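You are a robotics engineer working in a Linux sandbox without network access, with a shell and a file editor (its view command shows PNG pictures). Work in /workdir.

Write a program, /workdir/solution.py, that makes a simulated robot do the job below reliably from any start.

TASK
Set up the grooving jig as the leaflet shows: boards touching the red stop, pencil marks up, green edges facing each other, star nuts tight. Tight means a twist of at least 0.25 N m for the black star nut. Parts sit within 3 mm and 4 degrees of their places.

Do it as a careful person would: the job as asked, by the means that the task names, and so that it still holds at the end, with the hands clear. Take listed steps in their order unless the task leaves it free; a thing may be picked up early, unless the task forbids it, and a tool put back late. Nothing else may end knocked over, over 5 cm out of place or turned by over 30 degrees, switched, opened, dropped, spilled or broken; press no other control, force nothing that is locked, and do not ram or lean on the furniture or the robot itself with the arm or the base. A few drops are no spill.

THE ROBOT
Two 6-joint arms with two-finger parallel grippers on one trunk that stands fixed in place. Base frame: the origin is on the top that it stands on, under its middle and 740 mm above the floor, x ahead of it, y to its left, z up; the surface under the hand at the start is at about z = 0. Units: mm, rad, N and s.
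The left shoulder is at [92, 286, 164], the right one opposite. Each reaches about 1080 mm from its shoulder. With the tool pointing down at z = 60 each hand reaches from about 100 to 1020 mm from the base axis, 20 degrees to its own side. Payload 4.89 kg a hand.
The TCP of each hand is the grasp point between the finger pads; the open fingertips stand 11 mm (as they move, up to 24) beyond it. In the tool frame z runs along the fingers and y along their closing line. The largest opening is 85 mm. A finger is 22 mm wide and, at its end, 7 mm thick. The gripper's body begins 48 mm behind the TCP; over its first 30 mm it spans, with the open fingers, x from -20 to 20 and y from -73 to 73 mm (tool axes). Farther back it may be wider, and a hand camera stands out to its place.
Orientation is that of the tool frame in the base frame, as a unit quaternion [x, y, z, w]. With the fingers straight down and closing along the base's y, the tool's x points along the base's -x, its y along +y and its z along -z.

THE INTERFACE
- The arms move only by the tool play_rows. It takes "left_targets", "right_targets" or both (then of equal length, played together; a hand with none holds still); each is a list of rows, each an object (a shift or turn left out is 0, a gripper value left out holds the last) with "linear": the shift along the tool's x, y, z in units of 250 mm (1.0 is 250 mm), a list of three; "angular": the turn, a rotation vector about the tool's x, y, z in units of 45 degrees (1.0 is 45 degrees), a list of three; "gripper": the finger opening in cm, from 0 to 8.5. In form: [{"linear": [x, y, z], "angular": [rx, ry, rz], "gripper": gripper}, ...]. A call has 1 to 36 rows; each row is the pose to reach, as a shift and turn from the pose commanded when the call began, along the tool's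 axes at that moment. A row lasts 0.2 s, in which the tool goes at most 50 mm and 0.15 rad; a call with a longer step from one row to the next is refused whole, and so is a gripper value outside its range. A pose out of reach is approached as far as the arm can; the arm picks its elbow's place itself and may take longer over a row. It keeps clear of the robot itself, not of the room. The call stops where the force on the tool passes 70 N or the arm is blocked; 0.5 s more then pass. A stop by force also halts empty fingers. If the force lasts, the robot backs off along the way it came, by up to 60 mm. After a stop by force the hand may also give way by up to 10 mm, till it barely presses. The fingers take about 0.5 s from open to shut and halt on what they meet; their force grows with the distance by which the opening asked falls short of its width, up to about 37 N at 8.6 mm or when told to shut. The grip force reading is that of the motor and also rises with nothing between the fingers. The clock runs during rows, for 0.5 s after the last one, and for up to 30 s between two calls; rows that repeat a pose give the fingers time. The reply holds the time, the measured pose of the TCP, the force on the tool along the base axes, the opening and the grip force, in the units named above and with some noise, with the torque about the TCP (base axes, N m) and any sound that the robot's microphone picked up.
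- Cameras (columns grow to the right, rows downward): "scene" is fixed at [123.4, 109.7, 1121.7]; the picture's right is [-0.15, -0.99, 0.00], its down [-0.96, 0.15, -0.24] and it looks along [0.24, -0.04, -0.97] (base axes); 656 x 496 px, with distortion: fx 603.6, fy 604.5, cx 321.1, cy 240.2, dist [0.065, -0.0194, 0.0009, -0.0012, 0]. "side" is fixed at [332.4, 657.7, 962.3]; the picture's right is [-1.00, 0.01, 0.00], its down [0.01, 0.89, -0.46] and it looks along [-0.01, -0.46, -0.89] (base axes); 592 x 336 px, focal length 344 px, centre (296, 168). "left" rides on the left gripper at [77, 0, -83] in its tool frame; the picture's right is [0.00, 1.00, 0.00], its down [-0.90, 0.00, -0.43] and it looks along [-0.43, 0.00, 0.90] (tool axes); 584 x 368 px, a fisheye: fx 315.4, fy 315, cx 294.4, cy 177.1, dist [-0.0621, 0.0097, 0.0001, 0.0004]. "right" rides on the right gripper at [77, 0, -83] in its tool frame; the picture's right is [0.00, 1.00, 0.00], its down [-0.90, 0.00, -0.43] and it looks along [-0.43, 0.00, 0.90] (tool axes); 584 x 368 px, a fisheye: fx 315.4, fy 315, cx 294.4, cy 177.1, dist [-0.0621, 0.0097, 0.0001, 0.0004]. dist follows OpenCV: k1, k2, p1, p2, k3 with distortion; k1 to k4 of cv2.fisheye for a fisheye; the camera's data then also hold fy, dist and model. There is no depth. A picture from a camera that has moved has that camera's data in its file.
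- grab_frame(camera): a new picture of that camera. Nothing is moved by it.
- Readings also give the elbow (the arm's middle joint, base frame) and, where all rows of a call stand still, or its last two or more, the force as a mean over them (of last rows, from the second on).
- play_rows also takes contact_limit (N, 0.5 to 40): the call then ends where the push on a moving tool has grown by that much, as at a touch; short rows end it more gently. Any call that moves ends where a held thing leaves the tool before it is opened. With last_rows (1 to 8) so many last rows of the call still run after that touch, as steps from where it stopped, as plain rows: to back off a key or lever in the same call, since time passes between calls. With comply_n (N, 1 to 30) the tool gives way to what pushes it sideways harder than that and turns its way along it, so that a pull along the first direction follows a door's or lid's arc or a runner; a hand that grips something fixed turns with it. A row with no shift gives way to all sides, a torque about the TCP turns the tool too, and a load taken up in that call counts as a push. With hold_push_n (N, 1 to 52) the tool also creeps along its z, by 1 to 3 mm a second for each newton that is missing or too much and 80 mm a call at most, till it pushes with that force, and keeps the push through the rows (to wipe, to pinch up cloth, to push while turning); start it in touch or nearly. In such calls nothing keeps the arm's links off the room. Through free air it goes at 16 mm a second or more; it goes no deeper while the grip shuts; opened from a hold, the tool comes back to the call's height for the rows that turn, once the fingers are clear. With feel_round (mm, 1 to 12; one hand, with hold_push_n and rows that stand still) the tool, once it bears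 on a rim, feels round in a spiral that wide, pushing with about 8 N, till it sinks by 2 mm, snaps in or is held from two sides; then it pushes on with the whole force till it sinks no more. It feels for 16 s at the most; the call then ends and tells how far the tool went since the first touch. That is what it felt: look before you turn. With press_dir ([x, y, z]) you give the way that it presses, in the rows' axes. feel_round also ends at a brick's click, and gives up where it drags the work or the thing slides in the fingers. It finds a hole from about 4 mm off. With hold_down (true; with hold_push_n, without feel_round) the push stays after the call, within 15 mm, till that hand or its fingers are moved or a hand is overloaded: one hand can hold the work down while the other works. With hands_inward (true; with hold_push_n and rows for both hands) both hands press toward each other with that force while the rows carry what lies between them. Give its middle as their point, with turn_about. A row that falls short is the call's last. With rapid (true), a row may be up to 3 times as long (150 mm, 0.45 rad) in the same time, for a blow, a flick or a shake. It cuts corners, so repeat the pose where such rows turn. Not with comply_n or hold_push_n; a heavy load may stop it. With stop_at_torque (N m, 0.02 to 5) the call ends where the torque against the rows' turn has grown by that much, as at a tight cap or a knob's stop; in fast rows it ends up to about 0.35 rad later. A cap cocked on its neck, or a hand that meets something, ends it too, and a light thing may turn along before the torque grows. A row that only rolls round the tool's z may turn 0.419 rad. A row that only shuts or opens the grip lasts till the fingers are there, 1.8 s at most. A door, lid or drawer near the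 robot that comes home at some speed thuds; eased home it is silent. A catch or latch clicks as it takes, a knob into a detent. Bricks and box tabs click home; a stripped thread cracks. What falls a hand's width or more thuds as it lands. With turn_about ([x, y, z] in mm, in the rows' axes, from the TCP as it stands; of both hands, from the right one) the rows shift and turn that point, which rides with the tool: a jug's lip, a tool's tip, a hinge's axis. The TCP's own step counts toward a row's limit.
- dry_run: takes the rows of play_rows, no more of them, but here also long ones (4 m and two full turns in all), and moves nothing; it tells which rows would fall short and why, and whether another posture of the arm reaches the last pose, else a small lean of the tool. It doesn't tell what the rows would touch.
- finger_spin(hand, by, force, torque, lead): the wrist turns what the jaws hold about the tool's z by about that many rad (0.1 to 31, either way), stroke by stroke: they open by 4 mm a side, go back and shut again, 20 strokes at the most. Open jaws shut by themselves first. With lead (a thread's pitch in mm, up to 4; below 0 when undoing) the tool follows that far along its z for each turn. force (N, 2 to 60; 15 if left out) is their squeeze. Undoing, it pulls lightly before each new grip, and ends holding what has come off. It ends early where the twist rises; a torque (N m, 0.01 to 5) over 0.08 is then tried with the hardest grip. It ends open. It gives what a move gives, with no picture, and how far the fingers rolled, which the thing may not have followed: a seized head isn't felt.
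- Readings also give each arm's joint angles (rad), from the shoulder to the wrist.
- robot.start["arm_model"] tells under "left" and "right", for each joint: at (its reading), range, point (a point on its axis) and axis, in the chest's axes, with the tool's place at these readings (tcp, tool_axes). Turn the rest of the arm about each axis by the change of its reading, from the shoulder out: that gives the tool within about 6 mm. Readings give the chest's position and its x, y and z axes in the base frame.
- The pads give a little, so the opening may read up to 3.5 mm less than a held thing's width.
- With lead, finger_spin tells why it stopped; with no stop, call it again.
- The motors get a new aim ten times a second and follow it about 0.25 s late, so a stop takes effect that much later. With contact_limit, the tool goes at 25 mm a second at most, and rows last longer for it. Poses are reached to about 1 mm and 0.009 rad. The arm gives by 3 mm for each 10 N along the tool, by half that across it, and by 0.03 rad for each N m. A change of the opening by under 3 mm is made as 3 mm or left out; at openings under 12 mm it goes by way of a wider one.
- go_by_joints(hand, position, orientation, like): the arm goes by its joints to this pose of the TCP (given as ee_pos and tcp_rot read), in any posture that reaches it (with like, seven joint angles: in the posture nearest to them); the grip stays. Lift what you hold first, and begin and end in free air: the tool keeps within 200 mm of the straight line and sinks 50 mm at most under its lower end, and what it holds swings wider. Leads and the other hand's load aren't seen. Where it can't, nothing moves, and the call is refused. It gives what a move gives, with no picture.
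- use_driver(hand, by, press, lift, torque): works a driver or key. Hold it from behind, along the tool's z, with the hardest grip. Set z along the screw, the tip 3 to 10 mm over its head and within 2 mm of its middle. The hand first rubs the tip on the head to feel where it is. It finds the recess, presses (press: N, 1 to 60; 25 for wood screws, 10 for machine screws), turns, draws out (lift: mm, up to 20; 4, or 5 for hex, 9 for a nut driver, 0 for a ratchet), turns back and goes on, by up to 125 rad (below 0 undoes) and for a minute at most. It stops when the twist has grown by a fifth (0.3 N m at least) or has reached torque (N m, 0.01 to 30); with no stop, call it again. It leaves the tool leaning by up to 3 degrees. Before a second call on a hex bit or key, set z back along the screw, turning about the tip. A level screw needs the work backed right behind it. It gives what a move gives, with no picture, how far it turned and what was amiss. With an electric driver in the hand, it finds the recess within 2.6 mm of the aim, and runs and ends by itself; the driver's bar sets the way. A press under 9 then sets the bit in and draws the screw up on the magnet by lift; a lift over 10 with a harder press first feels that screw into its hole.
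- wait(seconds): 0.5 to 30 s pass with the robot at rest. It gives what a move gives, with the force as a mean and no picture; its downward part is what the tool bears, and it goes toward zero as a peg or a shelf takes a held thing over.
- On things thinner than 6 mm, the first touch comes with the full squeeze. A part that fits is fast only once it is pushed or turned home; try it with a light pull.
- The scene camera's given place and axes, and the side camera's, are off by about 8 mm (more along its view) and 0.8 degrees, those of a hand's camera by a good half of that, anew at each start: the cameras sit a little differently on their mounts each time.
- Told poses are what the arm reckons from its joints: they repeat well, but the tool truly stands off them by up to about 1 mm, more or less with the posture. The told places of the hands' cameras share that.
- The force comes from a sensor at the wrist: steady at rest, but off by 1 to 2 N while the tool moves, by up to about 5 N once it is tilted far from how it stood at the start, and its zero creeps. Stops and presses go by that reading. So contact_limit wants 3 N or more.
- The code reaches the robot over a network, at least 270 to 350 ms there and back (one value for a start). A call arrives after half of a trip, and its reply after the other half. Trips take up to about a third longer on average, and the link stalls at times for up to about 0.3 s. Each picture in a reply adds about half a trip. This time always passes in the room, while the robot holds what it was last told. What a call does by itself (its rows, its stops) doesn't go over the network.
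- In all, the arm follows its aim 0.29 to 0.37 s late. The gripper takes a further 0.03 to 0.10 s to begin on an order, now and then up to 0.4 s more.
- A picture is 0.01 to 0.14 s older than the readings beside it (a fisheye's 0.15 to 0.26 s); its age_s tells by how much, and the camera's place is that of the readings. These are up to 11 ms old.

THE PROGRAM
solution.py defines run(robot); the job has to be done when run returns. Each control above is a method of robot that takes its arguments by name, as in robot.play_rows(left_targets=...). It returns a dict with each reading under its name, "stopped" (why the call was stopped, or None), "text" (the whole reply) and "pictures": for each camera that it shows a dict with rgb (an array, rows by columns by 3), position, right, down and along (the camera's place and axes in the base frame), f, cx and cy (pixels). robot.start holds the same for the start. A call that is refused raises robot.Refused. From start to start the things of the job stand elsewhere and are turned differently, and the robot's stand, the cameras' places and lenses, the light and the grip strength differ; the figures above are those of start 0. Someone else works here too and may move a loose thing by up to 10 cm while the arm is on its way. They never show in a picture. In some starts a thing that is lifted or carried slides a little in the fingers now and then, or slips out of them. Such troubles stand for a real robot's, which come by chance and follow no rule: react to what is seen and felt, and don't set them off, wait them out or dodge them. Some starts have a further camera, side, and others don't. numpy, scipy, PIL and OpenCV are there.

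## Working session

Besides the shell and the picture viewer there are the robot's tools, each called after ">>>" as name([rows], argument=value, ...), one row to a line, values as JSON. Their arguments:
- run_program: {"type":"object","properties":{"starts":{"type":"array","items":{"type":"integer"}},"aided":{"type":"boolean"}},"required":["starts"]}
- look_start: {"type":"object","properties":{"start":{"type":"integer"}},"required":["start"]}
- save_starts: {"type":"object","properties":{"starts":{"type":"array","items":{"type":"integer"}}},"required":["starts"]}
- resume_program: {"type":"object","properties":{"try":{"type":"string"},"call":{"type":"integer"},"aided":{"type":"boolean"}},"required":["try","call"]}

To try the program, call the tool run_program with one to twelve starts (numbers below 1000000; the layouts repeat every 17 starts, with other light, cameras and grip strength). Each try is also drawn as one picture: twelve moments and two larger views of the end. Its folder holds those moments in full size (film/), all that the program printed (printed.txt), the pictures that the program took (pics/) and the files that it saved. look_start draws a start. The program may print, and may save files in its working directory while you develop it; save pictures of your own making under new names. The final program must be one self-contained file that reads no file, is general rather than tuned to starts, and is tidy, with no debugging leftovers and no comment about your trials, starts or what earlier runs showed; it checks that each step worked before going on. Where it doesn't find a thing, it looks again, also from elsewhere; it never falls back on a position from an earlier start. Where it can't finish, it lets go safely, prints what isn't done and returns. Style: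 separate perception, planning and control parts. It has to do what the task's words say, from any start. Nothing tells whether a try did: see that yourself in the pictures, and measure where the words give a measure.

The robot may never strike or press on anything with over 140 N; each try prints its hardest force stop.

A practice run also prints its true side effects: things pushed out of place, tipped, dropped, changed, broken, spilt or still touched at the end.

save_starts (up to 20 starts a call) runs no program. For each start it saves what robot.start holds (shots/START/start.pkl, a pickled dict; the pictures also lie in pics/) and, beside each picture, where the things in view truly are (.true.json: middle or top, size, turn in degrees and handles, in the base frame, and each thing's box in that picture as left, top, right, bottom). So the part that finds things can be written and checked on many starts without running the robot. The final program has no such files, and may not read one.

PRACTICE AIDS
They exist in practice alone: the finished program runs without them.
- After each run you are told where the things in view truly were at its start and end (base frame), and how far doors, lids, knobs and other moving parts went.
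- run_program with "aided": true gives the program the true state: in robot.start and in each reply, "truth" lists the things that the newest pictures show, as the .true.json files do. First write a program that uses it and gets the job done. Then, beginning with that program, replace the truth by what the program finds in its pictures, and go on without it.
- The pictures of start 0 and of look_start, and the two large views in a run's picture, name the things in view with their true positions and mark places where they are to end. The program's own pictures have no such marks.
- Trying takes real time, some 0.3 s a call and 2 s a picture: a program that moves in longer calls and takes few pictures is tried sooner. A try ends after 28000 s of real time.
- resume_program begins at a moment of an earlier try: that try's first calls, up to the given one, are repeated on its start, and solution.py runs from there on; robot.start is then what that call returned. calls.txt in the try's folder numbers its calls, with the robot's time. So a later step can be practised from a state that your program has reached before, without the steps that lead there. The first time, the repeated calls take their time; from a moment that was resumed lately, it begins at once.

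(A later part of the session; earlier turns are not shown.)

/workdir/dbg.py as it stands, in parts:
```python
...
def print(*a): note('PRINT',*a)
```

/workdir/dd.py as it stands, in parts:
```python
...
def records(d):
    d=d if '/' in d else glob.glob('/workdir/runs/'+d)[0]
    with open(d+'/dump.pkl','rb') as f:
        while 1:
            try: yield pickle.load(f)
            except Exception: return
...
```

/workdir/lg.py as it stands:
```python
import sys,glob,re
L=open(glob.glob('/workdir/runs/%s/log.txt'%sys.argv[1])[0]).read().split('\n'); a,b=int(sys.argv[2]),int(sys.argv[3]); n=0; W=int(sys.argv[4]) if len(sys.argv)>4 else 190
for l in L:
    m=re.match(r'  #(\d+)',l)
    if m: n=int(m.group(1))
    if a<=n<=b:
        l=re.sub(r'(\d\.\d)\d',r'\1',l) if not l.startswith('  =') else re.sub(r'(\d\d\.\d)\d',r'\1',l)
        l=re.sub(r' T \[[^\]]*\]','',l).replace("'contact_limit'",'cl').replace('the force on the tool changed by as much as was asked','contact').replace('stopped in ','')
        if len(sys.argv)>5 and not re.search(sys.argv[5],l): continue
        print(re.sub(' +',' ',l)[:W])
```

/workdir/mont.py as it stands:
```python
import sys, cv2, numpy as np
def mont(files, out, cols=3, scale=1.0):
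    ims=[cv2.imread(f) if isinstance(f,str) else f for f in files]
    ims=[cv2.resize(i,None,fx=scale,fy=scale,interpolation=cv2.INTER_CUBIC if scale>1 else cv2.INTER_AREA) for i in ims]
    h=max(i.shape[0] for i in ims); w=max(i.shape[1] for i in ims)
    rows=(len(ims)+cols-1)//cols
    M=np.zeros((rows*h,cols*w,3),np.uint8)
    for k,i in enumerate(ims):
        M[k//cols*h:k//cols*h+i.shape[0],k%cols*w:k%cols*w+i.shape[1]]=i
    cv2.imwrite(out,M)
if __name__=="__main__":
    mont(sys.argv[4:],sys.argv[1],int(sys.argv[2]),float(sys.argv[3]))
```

```bash
cd /workdir && python3 lg.py 035_start161 428 452 185 "" | cut -c1-185; echo ...; python3 lg.py 035_start161 543 560 185 "#|see_on" | cut -c1-185;  python3 - <<'EOF'
import sys; sys.path.insert(0,'/workdir')
import dd,numpy as np
for r in dd.records('035_start161'):
    if r[0]=='truth' and 432<=r[1]<=452: print(r[1],[(t['centre'],t['tilt']) for t in r[2] if 'washer' in t['name'] and (t['centre'][0]<300 or t['centre'][2]>20)])
EOF
```

```text
 #428 t932.1 r 18r <434.6 -17.1 112.7 y150.7 t179.7> F [-0.3 0.1 -0.7] gap 41.6 0.1 
 #429 look right pic158 <434.6 -17.1 112.7 y150.7 t179.7>
 = refit_round washer, (pic158), <434.5 -16.6 19.3 y-89.0 t0.00>, ndarray, (2, 2, 0.50, 0.01, 0.01, 0.01) -> (<434.7 -16.7 19.4 y-89.0 t0.11>, 1.20) 0.1s
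 = measure_again washer, pic158, <434.5 -16.6 19.3 y-89.0 t0.00> -> <434.7 -16.7 19.4 y-89.0 t0.11> 0.1s
 #430 t934.3 r 4r <435.3 -16.5 67.0 y150.8 t179.6> F [0.2 0.4 0.3] gap 41.6 0.0 
 #431 look right pic159 <435.3 -16.5 67.0 y150.8 t179.6>
 = refit_round washer, (pic159), <434.7 -16.7 19.4 y-89.0 t0.11>, ndarray, (2, 2, 0.50, 0.01, 0.01, 0.01) -> (<434.7 -16.9 19.4 y-89.0 t0.22>, 1.17) 0.1s
 = measure_again washer, pic159, <434.7 -16.7 19.4 y-89.0 t0.11> -> <434.7 -16.9 19.4 y-89.0 t0.22> 0.1s
 #432 t937.5 r 9r {cl: 4.0} <434.8 -16.6 38.6 y150.8 t179.6> F [0.7 0.3 0.5] gap 41.6 0.1 
 #433 t939.5 r 2r <434.7 -16.7 38.5 y150.9 t179.6> F [0.1 0.1 0.2] gap 22.0 21.6 
 #434 t941.4 r 5r <434.5 -16.8 112.4 y150.8 t179.6> F [ 0. 0.1 -1. ] gap 22.0 21.4 
 #435 look right pic160 <434.5 -16.8 112.4 y150.8 t179.6>
 = refit_round washer, (pic160), <434.5 -17.0 93.3 y-89.1 t0.22>, ndarray, (2.50, 0.40, 1.50, 0.15, 0.02, 0.15) -> (<434.9 -17.1 93.3 y-89.2 t1.90>, 0.67) 0.1s
< take right
> slip_over_studs right, <62.5 71.3 35.0 y-150.0 t0.0>
> line_up right, <62.5 71.3 35.0 y-150.0 t0.0>, 7.0, 0.4
 #436 t944.5 r 8r <209.0 -8.0 97.8 y179.9 t177.8> F [ 0.4 0.2 -0.3] gap 22.0 21.2 
 #437 look right pic161 <209.0 -8.0 97.8 y179.9 t177.8>
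 = refit_round washer, (pic161), <208.9 -8.18 78.7 y-59.9 t0.35>, ndarray, (2.50, 0.40, 1.50, 0.15, 0.02, 0.15) -> (<210.5 -8.01 78.7 y-60.0 t1.16>, 0.77) 0.1s
 = fit_jig <0.31 0.01 -0.38 y0.08 t0.01>
 #438 t946.6 r 3r <206.6 -7.6 78.6 y-180.0 t179.7> F [-0.1 0.4 -0.2] gap 22.0 21.3 
 #439 look right pic162 <206.6 -7.6 78.6 y-180.0 t179.7>
 = refit_round washer, (pic162), <208.8 -7.46 59.5 y-60.0 t0.26>, ndarray, (2.50, 0.40, 1.50, 0.15, 0.02, 0.15) -> (<209.3 -7.44 59.3 y-60.0 t1.93>, 0.85) 0.1s
 = fit_jig <0.28 0.48 -0.29 y0.05 t0.00>
 #440 t948.5 r 2r <205.8 -7.1 78.3 y-180.0 t179.7> F [-0.1 0.2 -0.3] gap 22.0 21.0 
 #441 look right pic163 <205.8 -7.1 78.3 y-180.0 t179.7>
 = refit_round washer, (pic163), <208.6 -6.94 59.0 y-60.0 t0.26>, ndarray, (2.50, 0.40, 1.50, 0.15, 0.02, 0.15) -> (<208.7 -7.04 59.2 y-60.0 t2.85>, 0.85) 0.1s
 = fit_jig <0.11 0.37 -0.27 y-0.01 t0.00>
< line_up <205.5 -7.3 72.5 y180.0 t179.9>
 #442 t951.1 r 5r {cl: 4.0} <205.7 -6.7 73.5 y-180.0 t179.7> F [-0.2 0. -0.1] gap 22.0 21.0 STOP row 5 (right hand): contact; the commanded pose now lies on the row's line, as far along
 #443 t952.4 r 1r {cl: 4.0} <205.5 -7.0 73.4 y-180.0 t179.7> F [0.3 0. 0.1] gap 22.0 20.8 STOP row 1 (right hand): contact; the commanded pose now lies on the row's line, as far along a
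 #444 t953.9 r 2r <205.5 -7.0 73.4 y-180.0 t179.5> F [ 0. 0.1 -0.1] gap 28.4 0.0 
 #445 t955.7 r 5r <205.4 -7.7 147.6 y179.8 t179.5> F [ 0. 0.3 -0.9] gap 28.4 0.1 
> see_on_stud slot:washer[63. 71.]
 #446 t957.0 r 2r <208.7 -7.8 127.1 y-175.3 t179.8> F [-0.4 0.1 -0.4] gap 85.3 0.0 
 #447 look right pic164 <208.7 -7.8 127.1 y-175.3 t179.8>
 #448 t959.7 r 7r <208.8 -7.7 127.2 y-85.5 t179.7> F [-0.3 0. 0. ] gap 85.3 0.2 
 #449 look right pic165 <208.8 -7.7 127.2 y-85.5 t179.7>
 = refit_round washer, (pic164, pic165), <208.9 -7.47 50.1 y89.9 t0.00>, ndarray, (2, 2, 8, 0.10, 0.10, 0.10) -> (<206.2 -7.27 53.3 y89.9 t7.50>, 0.74) 0.2s
< see_on_stud 5.2
> examine washer<434.6 -60.5 18.2 y-139.8 t1.8>
 #450 t964.1 r 14r <435.1 -60.7 96.1 y-175.1 t179.4> F [-0.2 0.4 -0.5] gap 85.3 0.1 
 #451 look right pic166 <435.1 -60.7 96.1 y-175.1 t179.4>
 #452 t968.3 r 14r <434.7 -60.1 97.1 y-85.8 t179.7> F [-0.1 0. -0.7] gap 85.3 0.0 
...
 #543 t1123.3 l 7r <209.7 -5.2 111.5 y-149.9 t176.1> F [-0.2 1.2 -2.1] gap 39.2 19.6 
 #544 look left pic201 <209.7 -5.2 111.5 y-149.9 t176.1>
 #545 t1125.6 l 3r <209.7 -7.4 93.9 y-150.2 t179.8> F [-0.4 1.3 -1.1] gap 39.2 19.5 
 #546 look left pic202 <209.7 -7.4 93.9 y-150.2 t179.8>
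 #547 t1127.8 l 2r <208.1 -7.5 93.8 y-150.2 t179.6> F [-0.1 2.1 -1.6] gap 39.2 19.4 
 #548 look left pic203 <208.1 -7.5 93.8 y-150.2 t179.6>
 #549 t1130.0 l 2r <208.8 -6.6 94.6 y-150.2 t179.8> F [-0.5 1.6 -2.2] gap 39.2 19.1 
 #550 look left pic204 <208.8 -6.6 94.6 y-150.2 t179.8>
 #551 t1132.5 l 6r {cl: 4.0} <209.2 -7.3 92.1 y-150.2 t179.8> F [-0.2 1.5 -0.8] gap 39.2 19.3 STOP row 4 (left hand): contact; the commanded pose now lies on the row's line, as far alon
 #552 t1198.2 finger_spin l 0r {'by': 31, 'force': 15, 'torque': 0.4, 'lead': np.float64(1.2)} <208.8 -7.7 88.6 y-20.7 t179.3> F [ 0.6 1.8 -0.1] gap 58.0 0.0 
 #553 t1260.8 finger_spin l 0r {'by': 31, 'force': 15, 'torque': 0.4, 'lead': np.float64(1.2)} <208.6 -7.2 86.8 y-20.6 t179.1> F [ 0.8 2.2 -1. ] gap 58.0 0.0 
 #554 t1286.3 finger_spin l 0r {'by': 31, 'force': 15, 'torque': 0.4, 'lead': np.float64(1.2)} <208.9 -7.4 86.5 y45.5 t179.4> F [ 0.3 2. -1. ] gap 58.0 0.1 STOP the twist at the wrist r
 #555 t1298.8 finger_spin l 0r {'by': 31, 'force': 15, 'torque': 0.4, 'lead': np.float64(1.2)} <209.1 -7.3 86.7 y41.3 t179.5> F [ 0.2 1.8 -0.4] gap 57.3 0.1 STOP the twist at the wrist 
 #556 t1300.5 l 4r <209.2 -7.3 136.6 y41.3 t179.5> F [-0.2 1.5 -1.1] gap 57.3 0.0 
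> see_on_stud slot:star nut[63. 71.]
 #557 t1305.4 l 20r <209.1 -6.9 146.7 y-175.4 t179.8> F [ 0. 1.7 -1.2] gap 85.3 0.0 
 #558 look left pic205 <209.1 -6.9 146.7 y-175.4 t179.8>
 #559 t1308.1 l 7r <209.2 -6.8 146.5 y-85.3 t179.8> F [ 0.3 1.3 -1. ] gap 85.3 0.0 
 #560 look left pic206 <209.2 -6.8 146.5 y-85.3 t179.8>
< see_on_stud 0.1
432 []
433 []
434 [([434.0, -17.0, 93.0], 1)]
435 [([434.0, -17.0, 93.0], 1)]
436 [([208.0, -8.0, 81.0], 2)]
437 [([208.0, -8.0, 81.0], 2)]
438 [([206.0, -8.0, 62.0], 1)]
439 [([206.0, -8.0, 62.0], 1)]
440 [([206.0, -7.0, 62.0], 1)]
441 [([206.0, -7.0, 62.0], 1)]
442 [([206.0, -7.0, 56.0], 1)]
443 [([205.0, -7.0, 56.0], 1)]
444 [([205.0, -7.0, 54.0], 40)]
445 [([205.0, -7.0, 54.0], 40)]
446 [([205.0, -7.0, 54.0], 40)]
447 [([205.0, -7.0, 54.0], 40)]
448 [([205.0, -7.0, 54.0], 40)]
449 [([205.0, -7.0, 54.0], 40)]
450 [([205.0, -7.0, 54.0], 40)]
451 [([205.0, -7.0, 54.0], 40)]
452 [([205.0, -7.0, 54.0], 40)]
```

```bash
cd /workdir && wc -l src/* && cat src/b_q_round.py
```

```text
[ctx10] plain build fb41721e = src_ctx10; unaided from 152 on (run 032)
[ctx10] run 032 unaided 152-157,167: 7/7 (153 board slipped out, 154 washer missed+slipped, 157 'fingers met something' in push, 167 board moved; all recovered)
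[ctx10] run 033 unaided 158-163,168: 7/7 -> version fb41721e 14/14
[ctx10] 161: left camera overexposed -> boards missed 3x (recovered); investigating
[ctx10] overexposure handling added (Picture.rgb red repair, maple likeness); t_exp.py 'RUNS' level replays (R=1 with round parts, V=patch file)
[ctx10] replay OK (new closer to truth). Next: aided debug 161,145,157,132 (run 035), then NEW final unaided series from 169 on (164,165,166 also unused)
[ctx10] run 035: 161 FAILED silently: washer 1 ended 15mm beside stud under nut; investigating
   189 src/a_head.py
   577 src/b_percep.py
   276 src/b_q_round.py
   688 src/c_plan.py
   116 src/d_control.py
   594 src/e_job.py
  2440 total


# ---------------------------------------------------------------------------- nuts and washers

def edge_field(rgb, clear):
    """Each edge's direction as a doubled angle, about 1 long on an edge of any contrast."""
    logs = np.log(np.maximum(rgb, 0) + 20)
    logs = cv2.GaussianBlur(logs + 0.7 * (logs - logs.mean(2, keepdims=True)), (0, 0), 0.7)
    across, down = (cv2.Sobel(logs, cv2.CV_32F, dx, 1 - dx) / 8 for dx in (1, 0))
    field = np.stack([(across ** 2 - down ** 2).mean(2), (2 * across * down).mean(2)], -1)
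    power = length(field)
    floor = 4 * np.median(power[clear > 0.5]) + 2e-5 if (clear > 0.5).any() else 1.0
    return field * (clear / (cv2.dilate(power, disc(2)) + floor))[..., None]


def hardware_likeness(rgb, clear):
    """Per pixel, from -1 to 1: how much it looks like black plastic, like brass, and like steel."""
    hue = hue_of(rgb)
    grey = np.exp(-0.5 * (length(hue) / 14) ** 2)
    brass = np.clip((hue[..., 1] - 50) / 20, 0, 1) * (hue[..., 0] < 55)
    dark = np.clip((1.25 - rgb.mean(2) / table_brightness(rgb, clear > 0.5)) / 0.5, 0, 1)
    return ((2 * np.stack([grey * dark, brass, grey], -1) - 1) * clear[..., None]).astype(np.float32)


class Window:
    """A straightened cut-out of a picture round a point, in which many poses can be tried at once."""

    def __init__(self, picture, centre, half):
        self.eye, self.depth = picture.eye, length(centre - picture.eye)
        self.axes = rigid(turn=turn_between(UP, unit(centre - self.eye)))[:3, :3]
        self.cell = self.depth / picture.lens.focal[0]
        self.middle = int(half / self.cell)
        steps = np.arange(-self.middle, self.middle + 1) * self.cell
        pixels = picture.project(centre + np.stack(np.meshgrid(steps, steps), -1) @ self.axes[:, :2].T)
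        rgb, clear = sample(picture.rgb, pixels), sample(picture.clear_to(self.depth + 10), pixels)
        self.edges, self.materials = edge_field(rgb, clear), hardware_likeness(rgb, clear)
        self.blurred = {}

    def pixels(self, poses, points):
        """Where points, given in a thing's frame, show at each of its poses."""
        origins = (poses[:, :3, 3] - self.eye) @ self.axes
        local = points @ (self.axes.T @ poses[:, :3, :3]).swapaxes(1, 2) + origins[:, None]
        return self.middle + local[..., :2] * (self.depth / self.cell / local[..., 2:])

    def on_edges(self, poses, points, along, blur):
        """How well each of these edge points lies on an edge that runs its way, within `blur` mm."""
        if blur not in self.blurred:
            width = max(blur / self.cell, 0.3)
            self.blurred[blur] = cv2.GaussianBlur(self.edges, (0, 0), width) * np.float32(np.hypot(1, width))
        pixels = self.pixels(poses, points)
        run = self.pixels(poses, points + along) - pixels
        field, (dx, dy) = sample(self.blurred[blur], pixels), np.moveaxis(run, -1, 0)
        return (field[..., 0] * (dy ** 2 - dx ** 2) - 2 * field[..., 1] * dx * dy) / (length(run) / self.cell + 1e-6)


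class Drum:
    """An upright prism in a thing's frame, round or with six lobes."""

    def __init__(self, radius, top, bottom, count, lobe=0.0):
        self.radius, self.top, self.bottom = radius, top, bottom
        angles = np.arange(count) * 2 * np.pi / count
        self.ring = heading(angles) * (radius + lobe * np.cos(6 * angles))[:, None]
        self.along = (np.roll(self.ring, -1, 0) - np.roll(self.ring, 1, 0)) / 2
        self.outward = unit(np.cross(self.along, UP))

    def hides(self, eyes, points):
        hidden = np.zeros((len(eyes), points.shape[-2]), bool)
        for height in (self.top, (self.top + self.bottom) / 2, self.bottom):
            part = (height - points[..., 2]) / (eyes[:, None, 2] - points[..., 2] + 1e-6)
            crossing = points[..., :2] + part[..., None] * (eyes[:, None, :2] - points[..., :2])
            hidden |= (part > 1e-3) & ((crossing ** 2).sum(-1) < self.radius ** 2)
        return hidden

    def edges(self, eyes):
        """Points, their steps along the edge, and their weights for each eye; the outline counts most."""
        faces_eye = eyes @ self.outward.T > (self.ring * self.outward).sum(1)
        for height, end_shows in ((self.top, eyes[:, 2] > self.top), (self.bottom, eyes[:, 2] < self.bottom)):
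            yield self.ring + height * UP, self.along, np.array([0, 1, 0.5])[faces_eye + 1 * end_shows[:, None]]
        sideways = np.cross(UP, eyes) @ self.ring.T
        heights = np.linspace(self.top, self.bottom, 9)[1::2, None] * UP
        sides = np.concatenate([self.ring[pick(sideways, 1)][:, None] + heights for pick in (np.argmin, np.argmax)], 1)
        yield sides, (self.top - self.bottom) / 4 * UP, 1.0


STAR, HUB, WASHER_RIM = Drum(17.75, -0.3, -12.5, 48, 1.8), Drum(9.5, -12.8, -24.4, 20), Drum(12.0, 0, -2, 32)
WASHER_HOLE = Drum(4.3, 0, -2, 12)
STAR_SPOTS = np.r_[heading(np.arange(12) * np.pi / 6) * 15 - 6.5 * UP, [(0, 0, -2), (0, 0, -11)]]
HUB_SPOTS = np.concatenate([heading(np.arange(6) * np.pi / 3) * 7 - depth * UP for depth in (17, 22.5)])
WASHER_SPOTS = heading(np.arange(12) * np.pi / 6) * 9


def eyes_in(window, poses):
    return ((window.eye - poses[:, :3, 3])[:, None] @ poses[:, :3, :3])[:, 0]


def nut_score(window, poses, blur):
    """About 1 where a nut at this pose explains the picture, about 0 where there is none."""
    eyes, outline = eyes_in(window, poses), 0.0
    for drum, other in ((STAR, HUB), (HUB, STAR)):
        for points, along, weights in drum.edges(eyes):
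            in_view = weights * ~other.hides(eyes, points)
            outline = outline + (in_view * window.on_edges(poses, points, along, blur)).sum(1)
    plastic = sample(window.materials, window.pixels(poses, STAR_SPOTS))[..., 0]
    plastic = np.where(HUB.hides(eyes, STAR_SPOTS), 0.5, plastic).mean(1)
    brass = (sample(window.materials, window.pixels(poses, HUB_SPOTS))[..., 1] * ~STAR.hides(eyes, HUB_SPOTS)).mean(1)
    return outline / 130 + 0.3 * plastic + 0.3 * brass


def washer_score(window, poses, blur):
    """The same for a washer. Seen nearly edge on it would match any straight edge, so that counts for little."""
    eyes = eyes_in(window, poses)
    outline = window.on_edges(poses, WASHER_HOLE.ring, WASHER_HOLE.along, blur).sum(1)
    for points, along, weights in WASHER_RIM.edges(eyes):
        outline = outline + (weights * window.on_edges(poses, points, along, blur)).sum(1)
    steel = sample(window.materials, window.pixels(poses, WASHER_SPOTS))[..., 2].mean(1)
    return outline / 100 * np.clip(unit(eyes)[:, 2] / 0.6, 0, 1) + 0.3 * steel


def jitter(chance, poses, shift, turn, pivot):
    """The poses, each shifted along the base's axes and turned about its own axes through `pivot`, at random."""
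    moved = poses.copy()
    moved[:, :3, :3] = poses[:, :3, :3] @ Rotation.from_rotvec(chance.normal(0, turn, (len(poses), 3))).as_matrix()
    moved[:, :3, 3] += (poses[:, :3, :3] - moved[:, :3, :3]) @ pivot + chance.normal(0, shift, (len(poses), 3))
    return moved


CLIMB_STAGES = [(100, 2.0, 2.0, 0.16), (40, 1.2, 1.2, 0.1), (12, 0.7, 0.7, 0.06), (4, 0.4, 0.35, 0.03),
                (1, 0.2, 0.15, 0.012)]    # poses kept, blur, shift, turn


def climb(kind, pictures, seeds, doubt):
    """Lets the best seed poses climb the kind's score, less their `doubt`, by random steps that get finer.

    Returns the best pose and its score."""
    windows = [Window(picture, (seeds[:, :3] @ np.r_[kind.middle, 1]).mean(0), 48) for picture in pictures]
    measure = nut_score if kind is NUT else washer_score

    def score(poses, blur):
        return np.mean([measure(window, poses, blur) for window in windows], 0) - doubt(poses)

    chance, poses = np.random.default_rng(0), seeds
    for kept, blur, shift, turn in CLIMB_STAGES:
        poses = poses[np.argsort(-score(poses, blur))[:kept]]
        count = max(400 // len(poses), 8)
        for _ in range(3):
            tries = jitter(chance, np.repeat(poses, count, 0), shift, turn, kind.middle).reshape(-1, count, 4, 4)
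            tries[:, 0] = poses
            scores = score(tries.reshape(-1, 4, 4), blur).reshape(len(poses), count)
            poses = tries[np.arange(len(poses)), scores.argmax(1)]
    return poses[0], scores.max()


def fit_round(kind, pictures, near):
    """The pose of the nut or washer that lies within some 10 mm of `near`, in any position, and how well it shows."""
    chance = np.random.default_rng(0)
    tilts = np.r_[abs(chance.normal(0, 12, 1200)), chance.uniform(20, 60, 1600), chance.uniform(60, 180, 1200)]
    tilts = np.radians(tilts if kind is NUT else tilts[:1500])
    ways, spins = chance.uniform(0, 2 * np.pi, (2, len(tilts)))
    seeds = np.tile(np.eye(4), (len(tilts), 1, 1))
    seeds[:, :3, :3] = Rotation.from_euler("ZYZ", np.c_[ways, tilts, spins]).as_matrix()
    seeds[:, :3, 3] = near + chance.normal(0, 4.5, (len(seeds), 3)) - seeds[:, :3, :3] @ kind.middle
    return climb(kind, pictures, seeds, lambda poses: 3 * np.minimum(1 - abs(poses[:, 2, 2]), 0.01))


def refit_round(kind, pictures, guess, axes, spreads):
    """The same near a known pose; `spreads` tell how far it may shift along and lean toward the given axes."""
    chance, count = np.random.default_rng(0), 1500
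    middle, spreads = carry(guess, kind.middle), np.array(spreads, float)
    seeds = np.tile(guess, (count, 1, 1))
    leans = np.cross(guess[:3, 2], chance.normal(0, spreads[3:], (count, 3)) @ axes.T)
    spins = chance.uniform(0, np.pi / 3, (count, 1)) * guess[:3, 2]
    seeds[:, :3, :3] = (Rotation.from_rotvec(leans) * Rotation.from_rotvec(spins)).as_matrix() @ guess[:3, :3]
    seeds[:, :3, 3] = middle + chance.normal(0, spreads[:3], (count, 3)) @ axes.T - seeds[:, :3, :3] @ kind.middle

    def doubt(poses):
        off = np.c_[(poses[:, :3] @ np.r_[kind.middle, 1] - middle) @ axes, (poses[:, :3, 2] - guess[:3, 2]) @ axes]
        return 0.03 * (np.sqrt(1 + (2 * off / spreads) ** 2) - 1).sum(1)

    pose, score = climb(kind, pictures, seeds, doubt)
    return leant(shifted(guess, pose[:3, 3] - guess[:3, 3]), pose[:3, 2]), score


def ring_scores(mosaic, inner, outer, material):
    """At each cell: how well a round thing of this material, its rim between the two radii, shows there."""
    reach = np.arange(-int(outer / mosaic.cell) - 1, int(outer / mosaic.cell) + 2) * mosaic.cell
    down, across = np.meshgrid(reach, reach, indexing="ij")
    radius, angle = np.hypot(down, across), np.arctan2(down, across)
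    band = np.clip(np.minimum(radius - inner, outer - radius) / mosaic.cell + 0.5, 0, 1)
    band = band * mosaic.cell / (np.pi * (inner + outer))
    face = (radius < inner) & (radius > 5)

    def measure(rgb, seen):
        field = edge_field(rgb, cv2.erode(seen.astype(np.float32), disc(3)))
        rim = sum(cv2.filter2D(field[..., k], -1, band * wave(2 * angle)) for k, wave in enumerate((np.cos, np.sin)))
        return rim + 0.4 * cv2.filter2D(hardware_likeness(rgb, seen)[..., material], -1, face / face.sum())

    return mosaic.blend(measure)


def find_round(kind, pictures, count, height, **region):
    """Up to `count` nuts or washers near `height`: (pose, how well it shows) pairs."""
    mosaic = Mosaic(pictures, height, cell=2 if kind is NUT else 1.5, **region)
    scores = ring_scores(mosaic, 14, 23, 0) if kind is NUT else ring_scores(mosaic, 10, 14, 2)
    found, apart = [], 0.8 * kind.width
    for cell in mosaic.peaks(scores, 0.2, lambda cell: length(mosaic.points - mosaic.points[cell]) < apart, count):
        spot = mosaic.points[cell]
        rim = spot + heading(np.arange(5.0)) * kind.width / 2
        views = [picture for picture in pictures if picture.sees(rim).sum() > 3 and unit(picture.eye - spot)[2] > 0.55]
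        if views:
            found.append(fit_round(kind, sorted(views, key=lambda picture: length(picture.eye - spot))[:3], spot))
    return found


# ---------------------------------------------------------------------------- any part

LEAST_SCORES = {WASHER: 0.68, NUT: 0.68}
LEAST_SHARE = 0.6


def shows(kind, score, lenience=0.0):
    return score > LEAST_SCORES.get(kind, LEAST_SHARE) - lenience


def find_parts(kind, pictures, count, height, **region):
    """The poses of the parts of this kind that show near `height`, the clearest first."""
    found = (find_round if kind.discs else find_flat)(kind, pictures, count, height, **region)
    return [pose for pose, score in sorted(found, key=lambda fit: -fit[1])
            if shows(kind, score, 0.1 * (kind is WASHER and tilt_of(pose) < 0.1))]


def measure_lying(kind, pictures, guess):
    """The pose of a part near `guess`, from close views of it, or None if it isn't there."""
    if kind.discs:
        pose, score = fit_round(kind, pictures, carry(guess, kind.middle))
        if tilt_of(pose) < (0.06 if kind is NUT else 0.1):
            pose = leant(pose, UP)
    else:
        pose, score = fit_lying(kind, pictures, guess)
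    return right_way_round(kind, pictures, pose) if shows(kind, score) else None


def measure_again(kind, picture, guess):
    """The pose of a part that was measured a moment ago, or None if it isn't there any more."""
    if kind.discs:
        pose, score = refit_round(kind, [picture], guess, np.eye(3), (2, 2, 0.5, 0.01, 0.01, 0.01))
    else:
        pose, score = fit_flat(kind, [picture], guess, (3, 3, 1e-3, 1e-5, 1e-5, 0.02), (8, 4, 2.5, 2.5))
    return pose if shows(kind, score, 0.12) else None


def measure_held(kind, picture, guess):
    """The pose of the part between the fingers, or None if it doesn't show."""
    if kind.discs:
        pose, score = refit_round(kind, [picture], guess, picture.tool[:3, :3], (2.5, 0.4, 1.5, 0.15, 0.02, 0.15))
    else:
        pose, score = fit_held_flat(kind, picture, guess)
    return pose if shows(kind, score, 0.15) else None


def measure_placed(kind, picture, guess, covers):
    """The pose of a flat part in the jig, under the parts in `covers`, or None if it doesn't show."""
    for flush in (True, False) if kind is STRIP else (False,):
        pose, share = fit_flat(kind, [picture], guess, (3, 3, 1, 0.003, 0.01, 0.01), (5, 2.5, 2.5), covers, flush)
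        if share > 0.7:
            return pose
    starts = [guess @ level(x=slide) for slide in (range(-112, 113, 16) if kind is BOARD else (0,))]
    spreads = (8, 6, 1, 0.003, 0.01, 0.04) if kind is BOARD else (8, 6, 6, 0.02, 0.05, 0.04)
    fits = [fit_flat(kind, [picture], start, spreads, (16, 8, 4, 2.5), covers) for start in starts]
    pose, share = max(fits + [(pose, share + 0.1)], key=lambda fit: fit[1])
    return pose if shows(kind, share, 0.15) else None


def measure_on_stud(kind, pictures, place):
    """The pose of the washer or nut at this place or somewhat above, or None if it doesn't show."""
    pose, score = refit_round(kind, pictures, shifted(place, 2 * UP), np.eye(3), (2, 2, 8, 0.1, 0.1, 0.1))
    return pose if shows(kind, score, 0.1) else None
```

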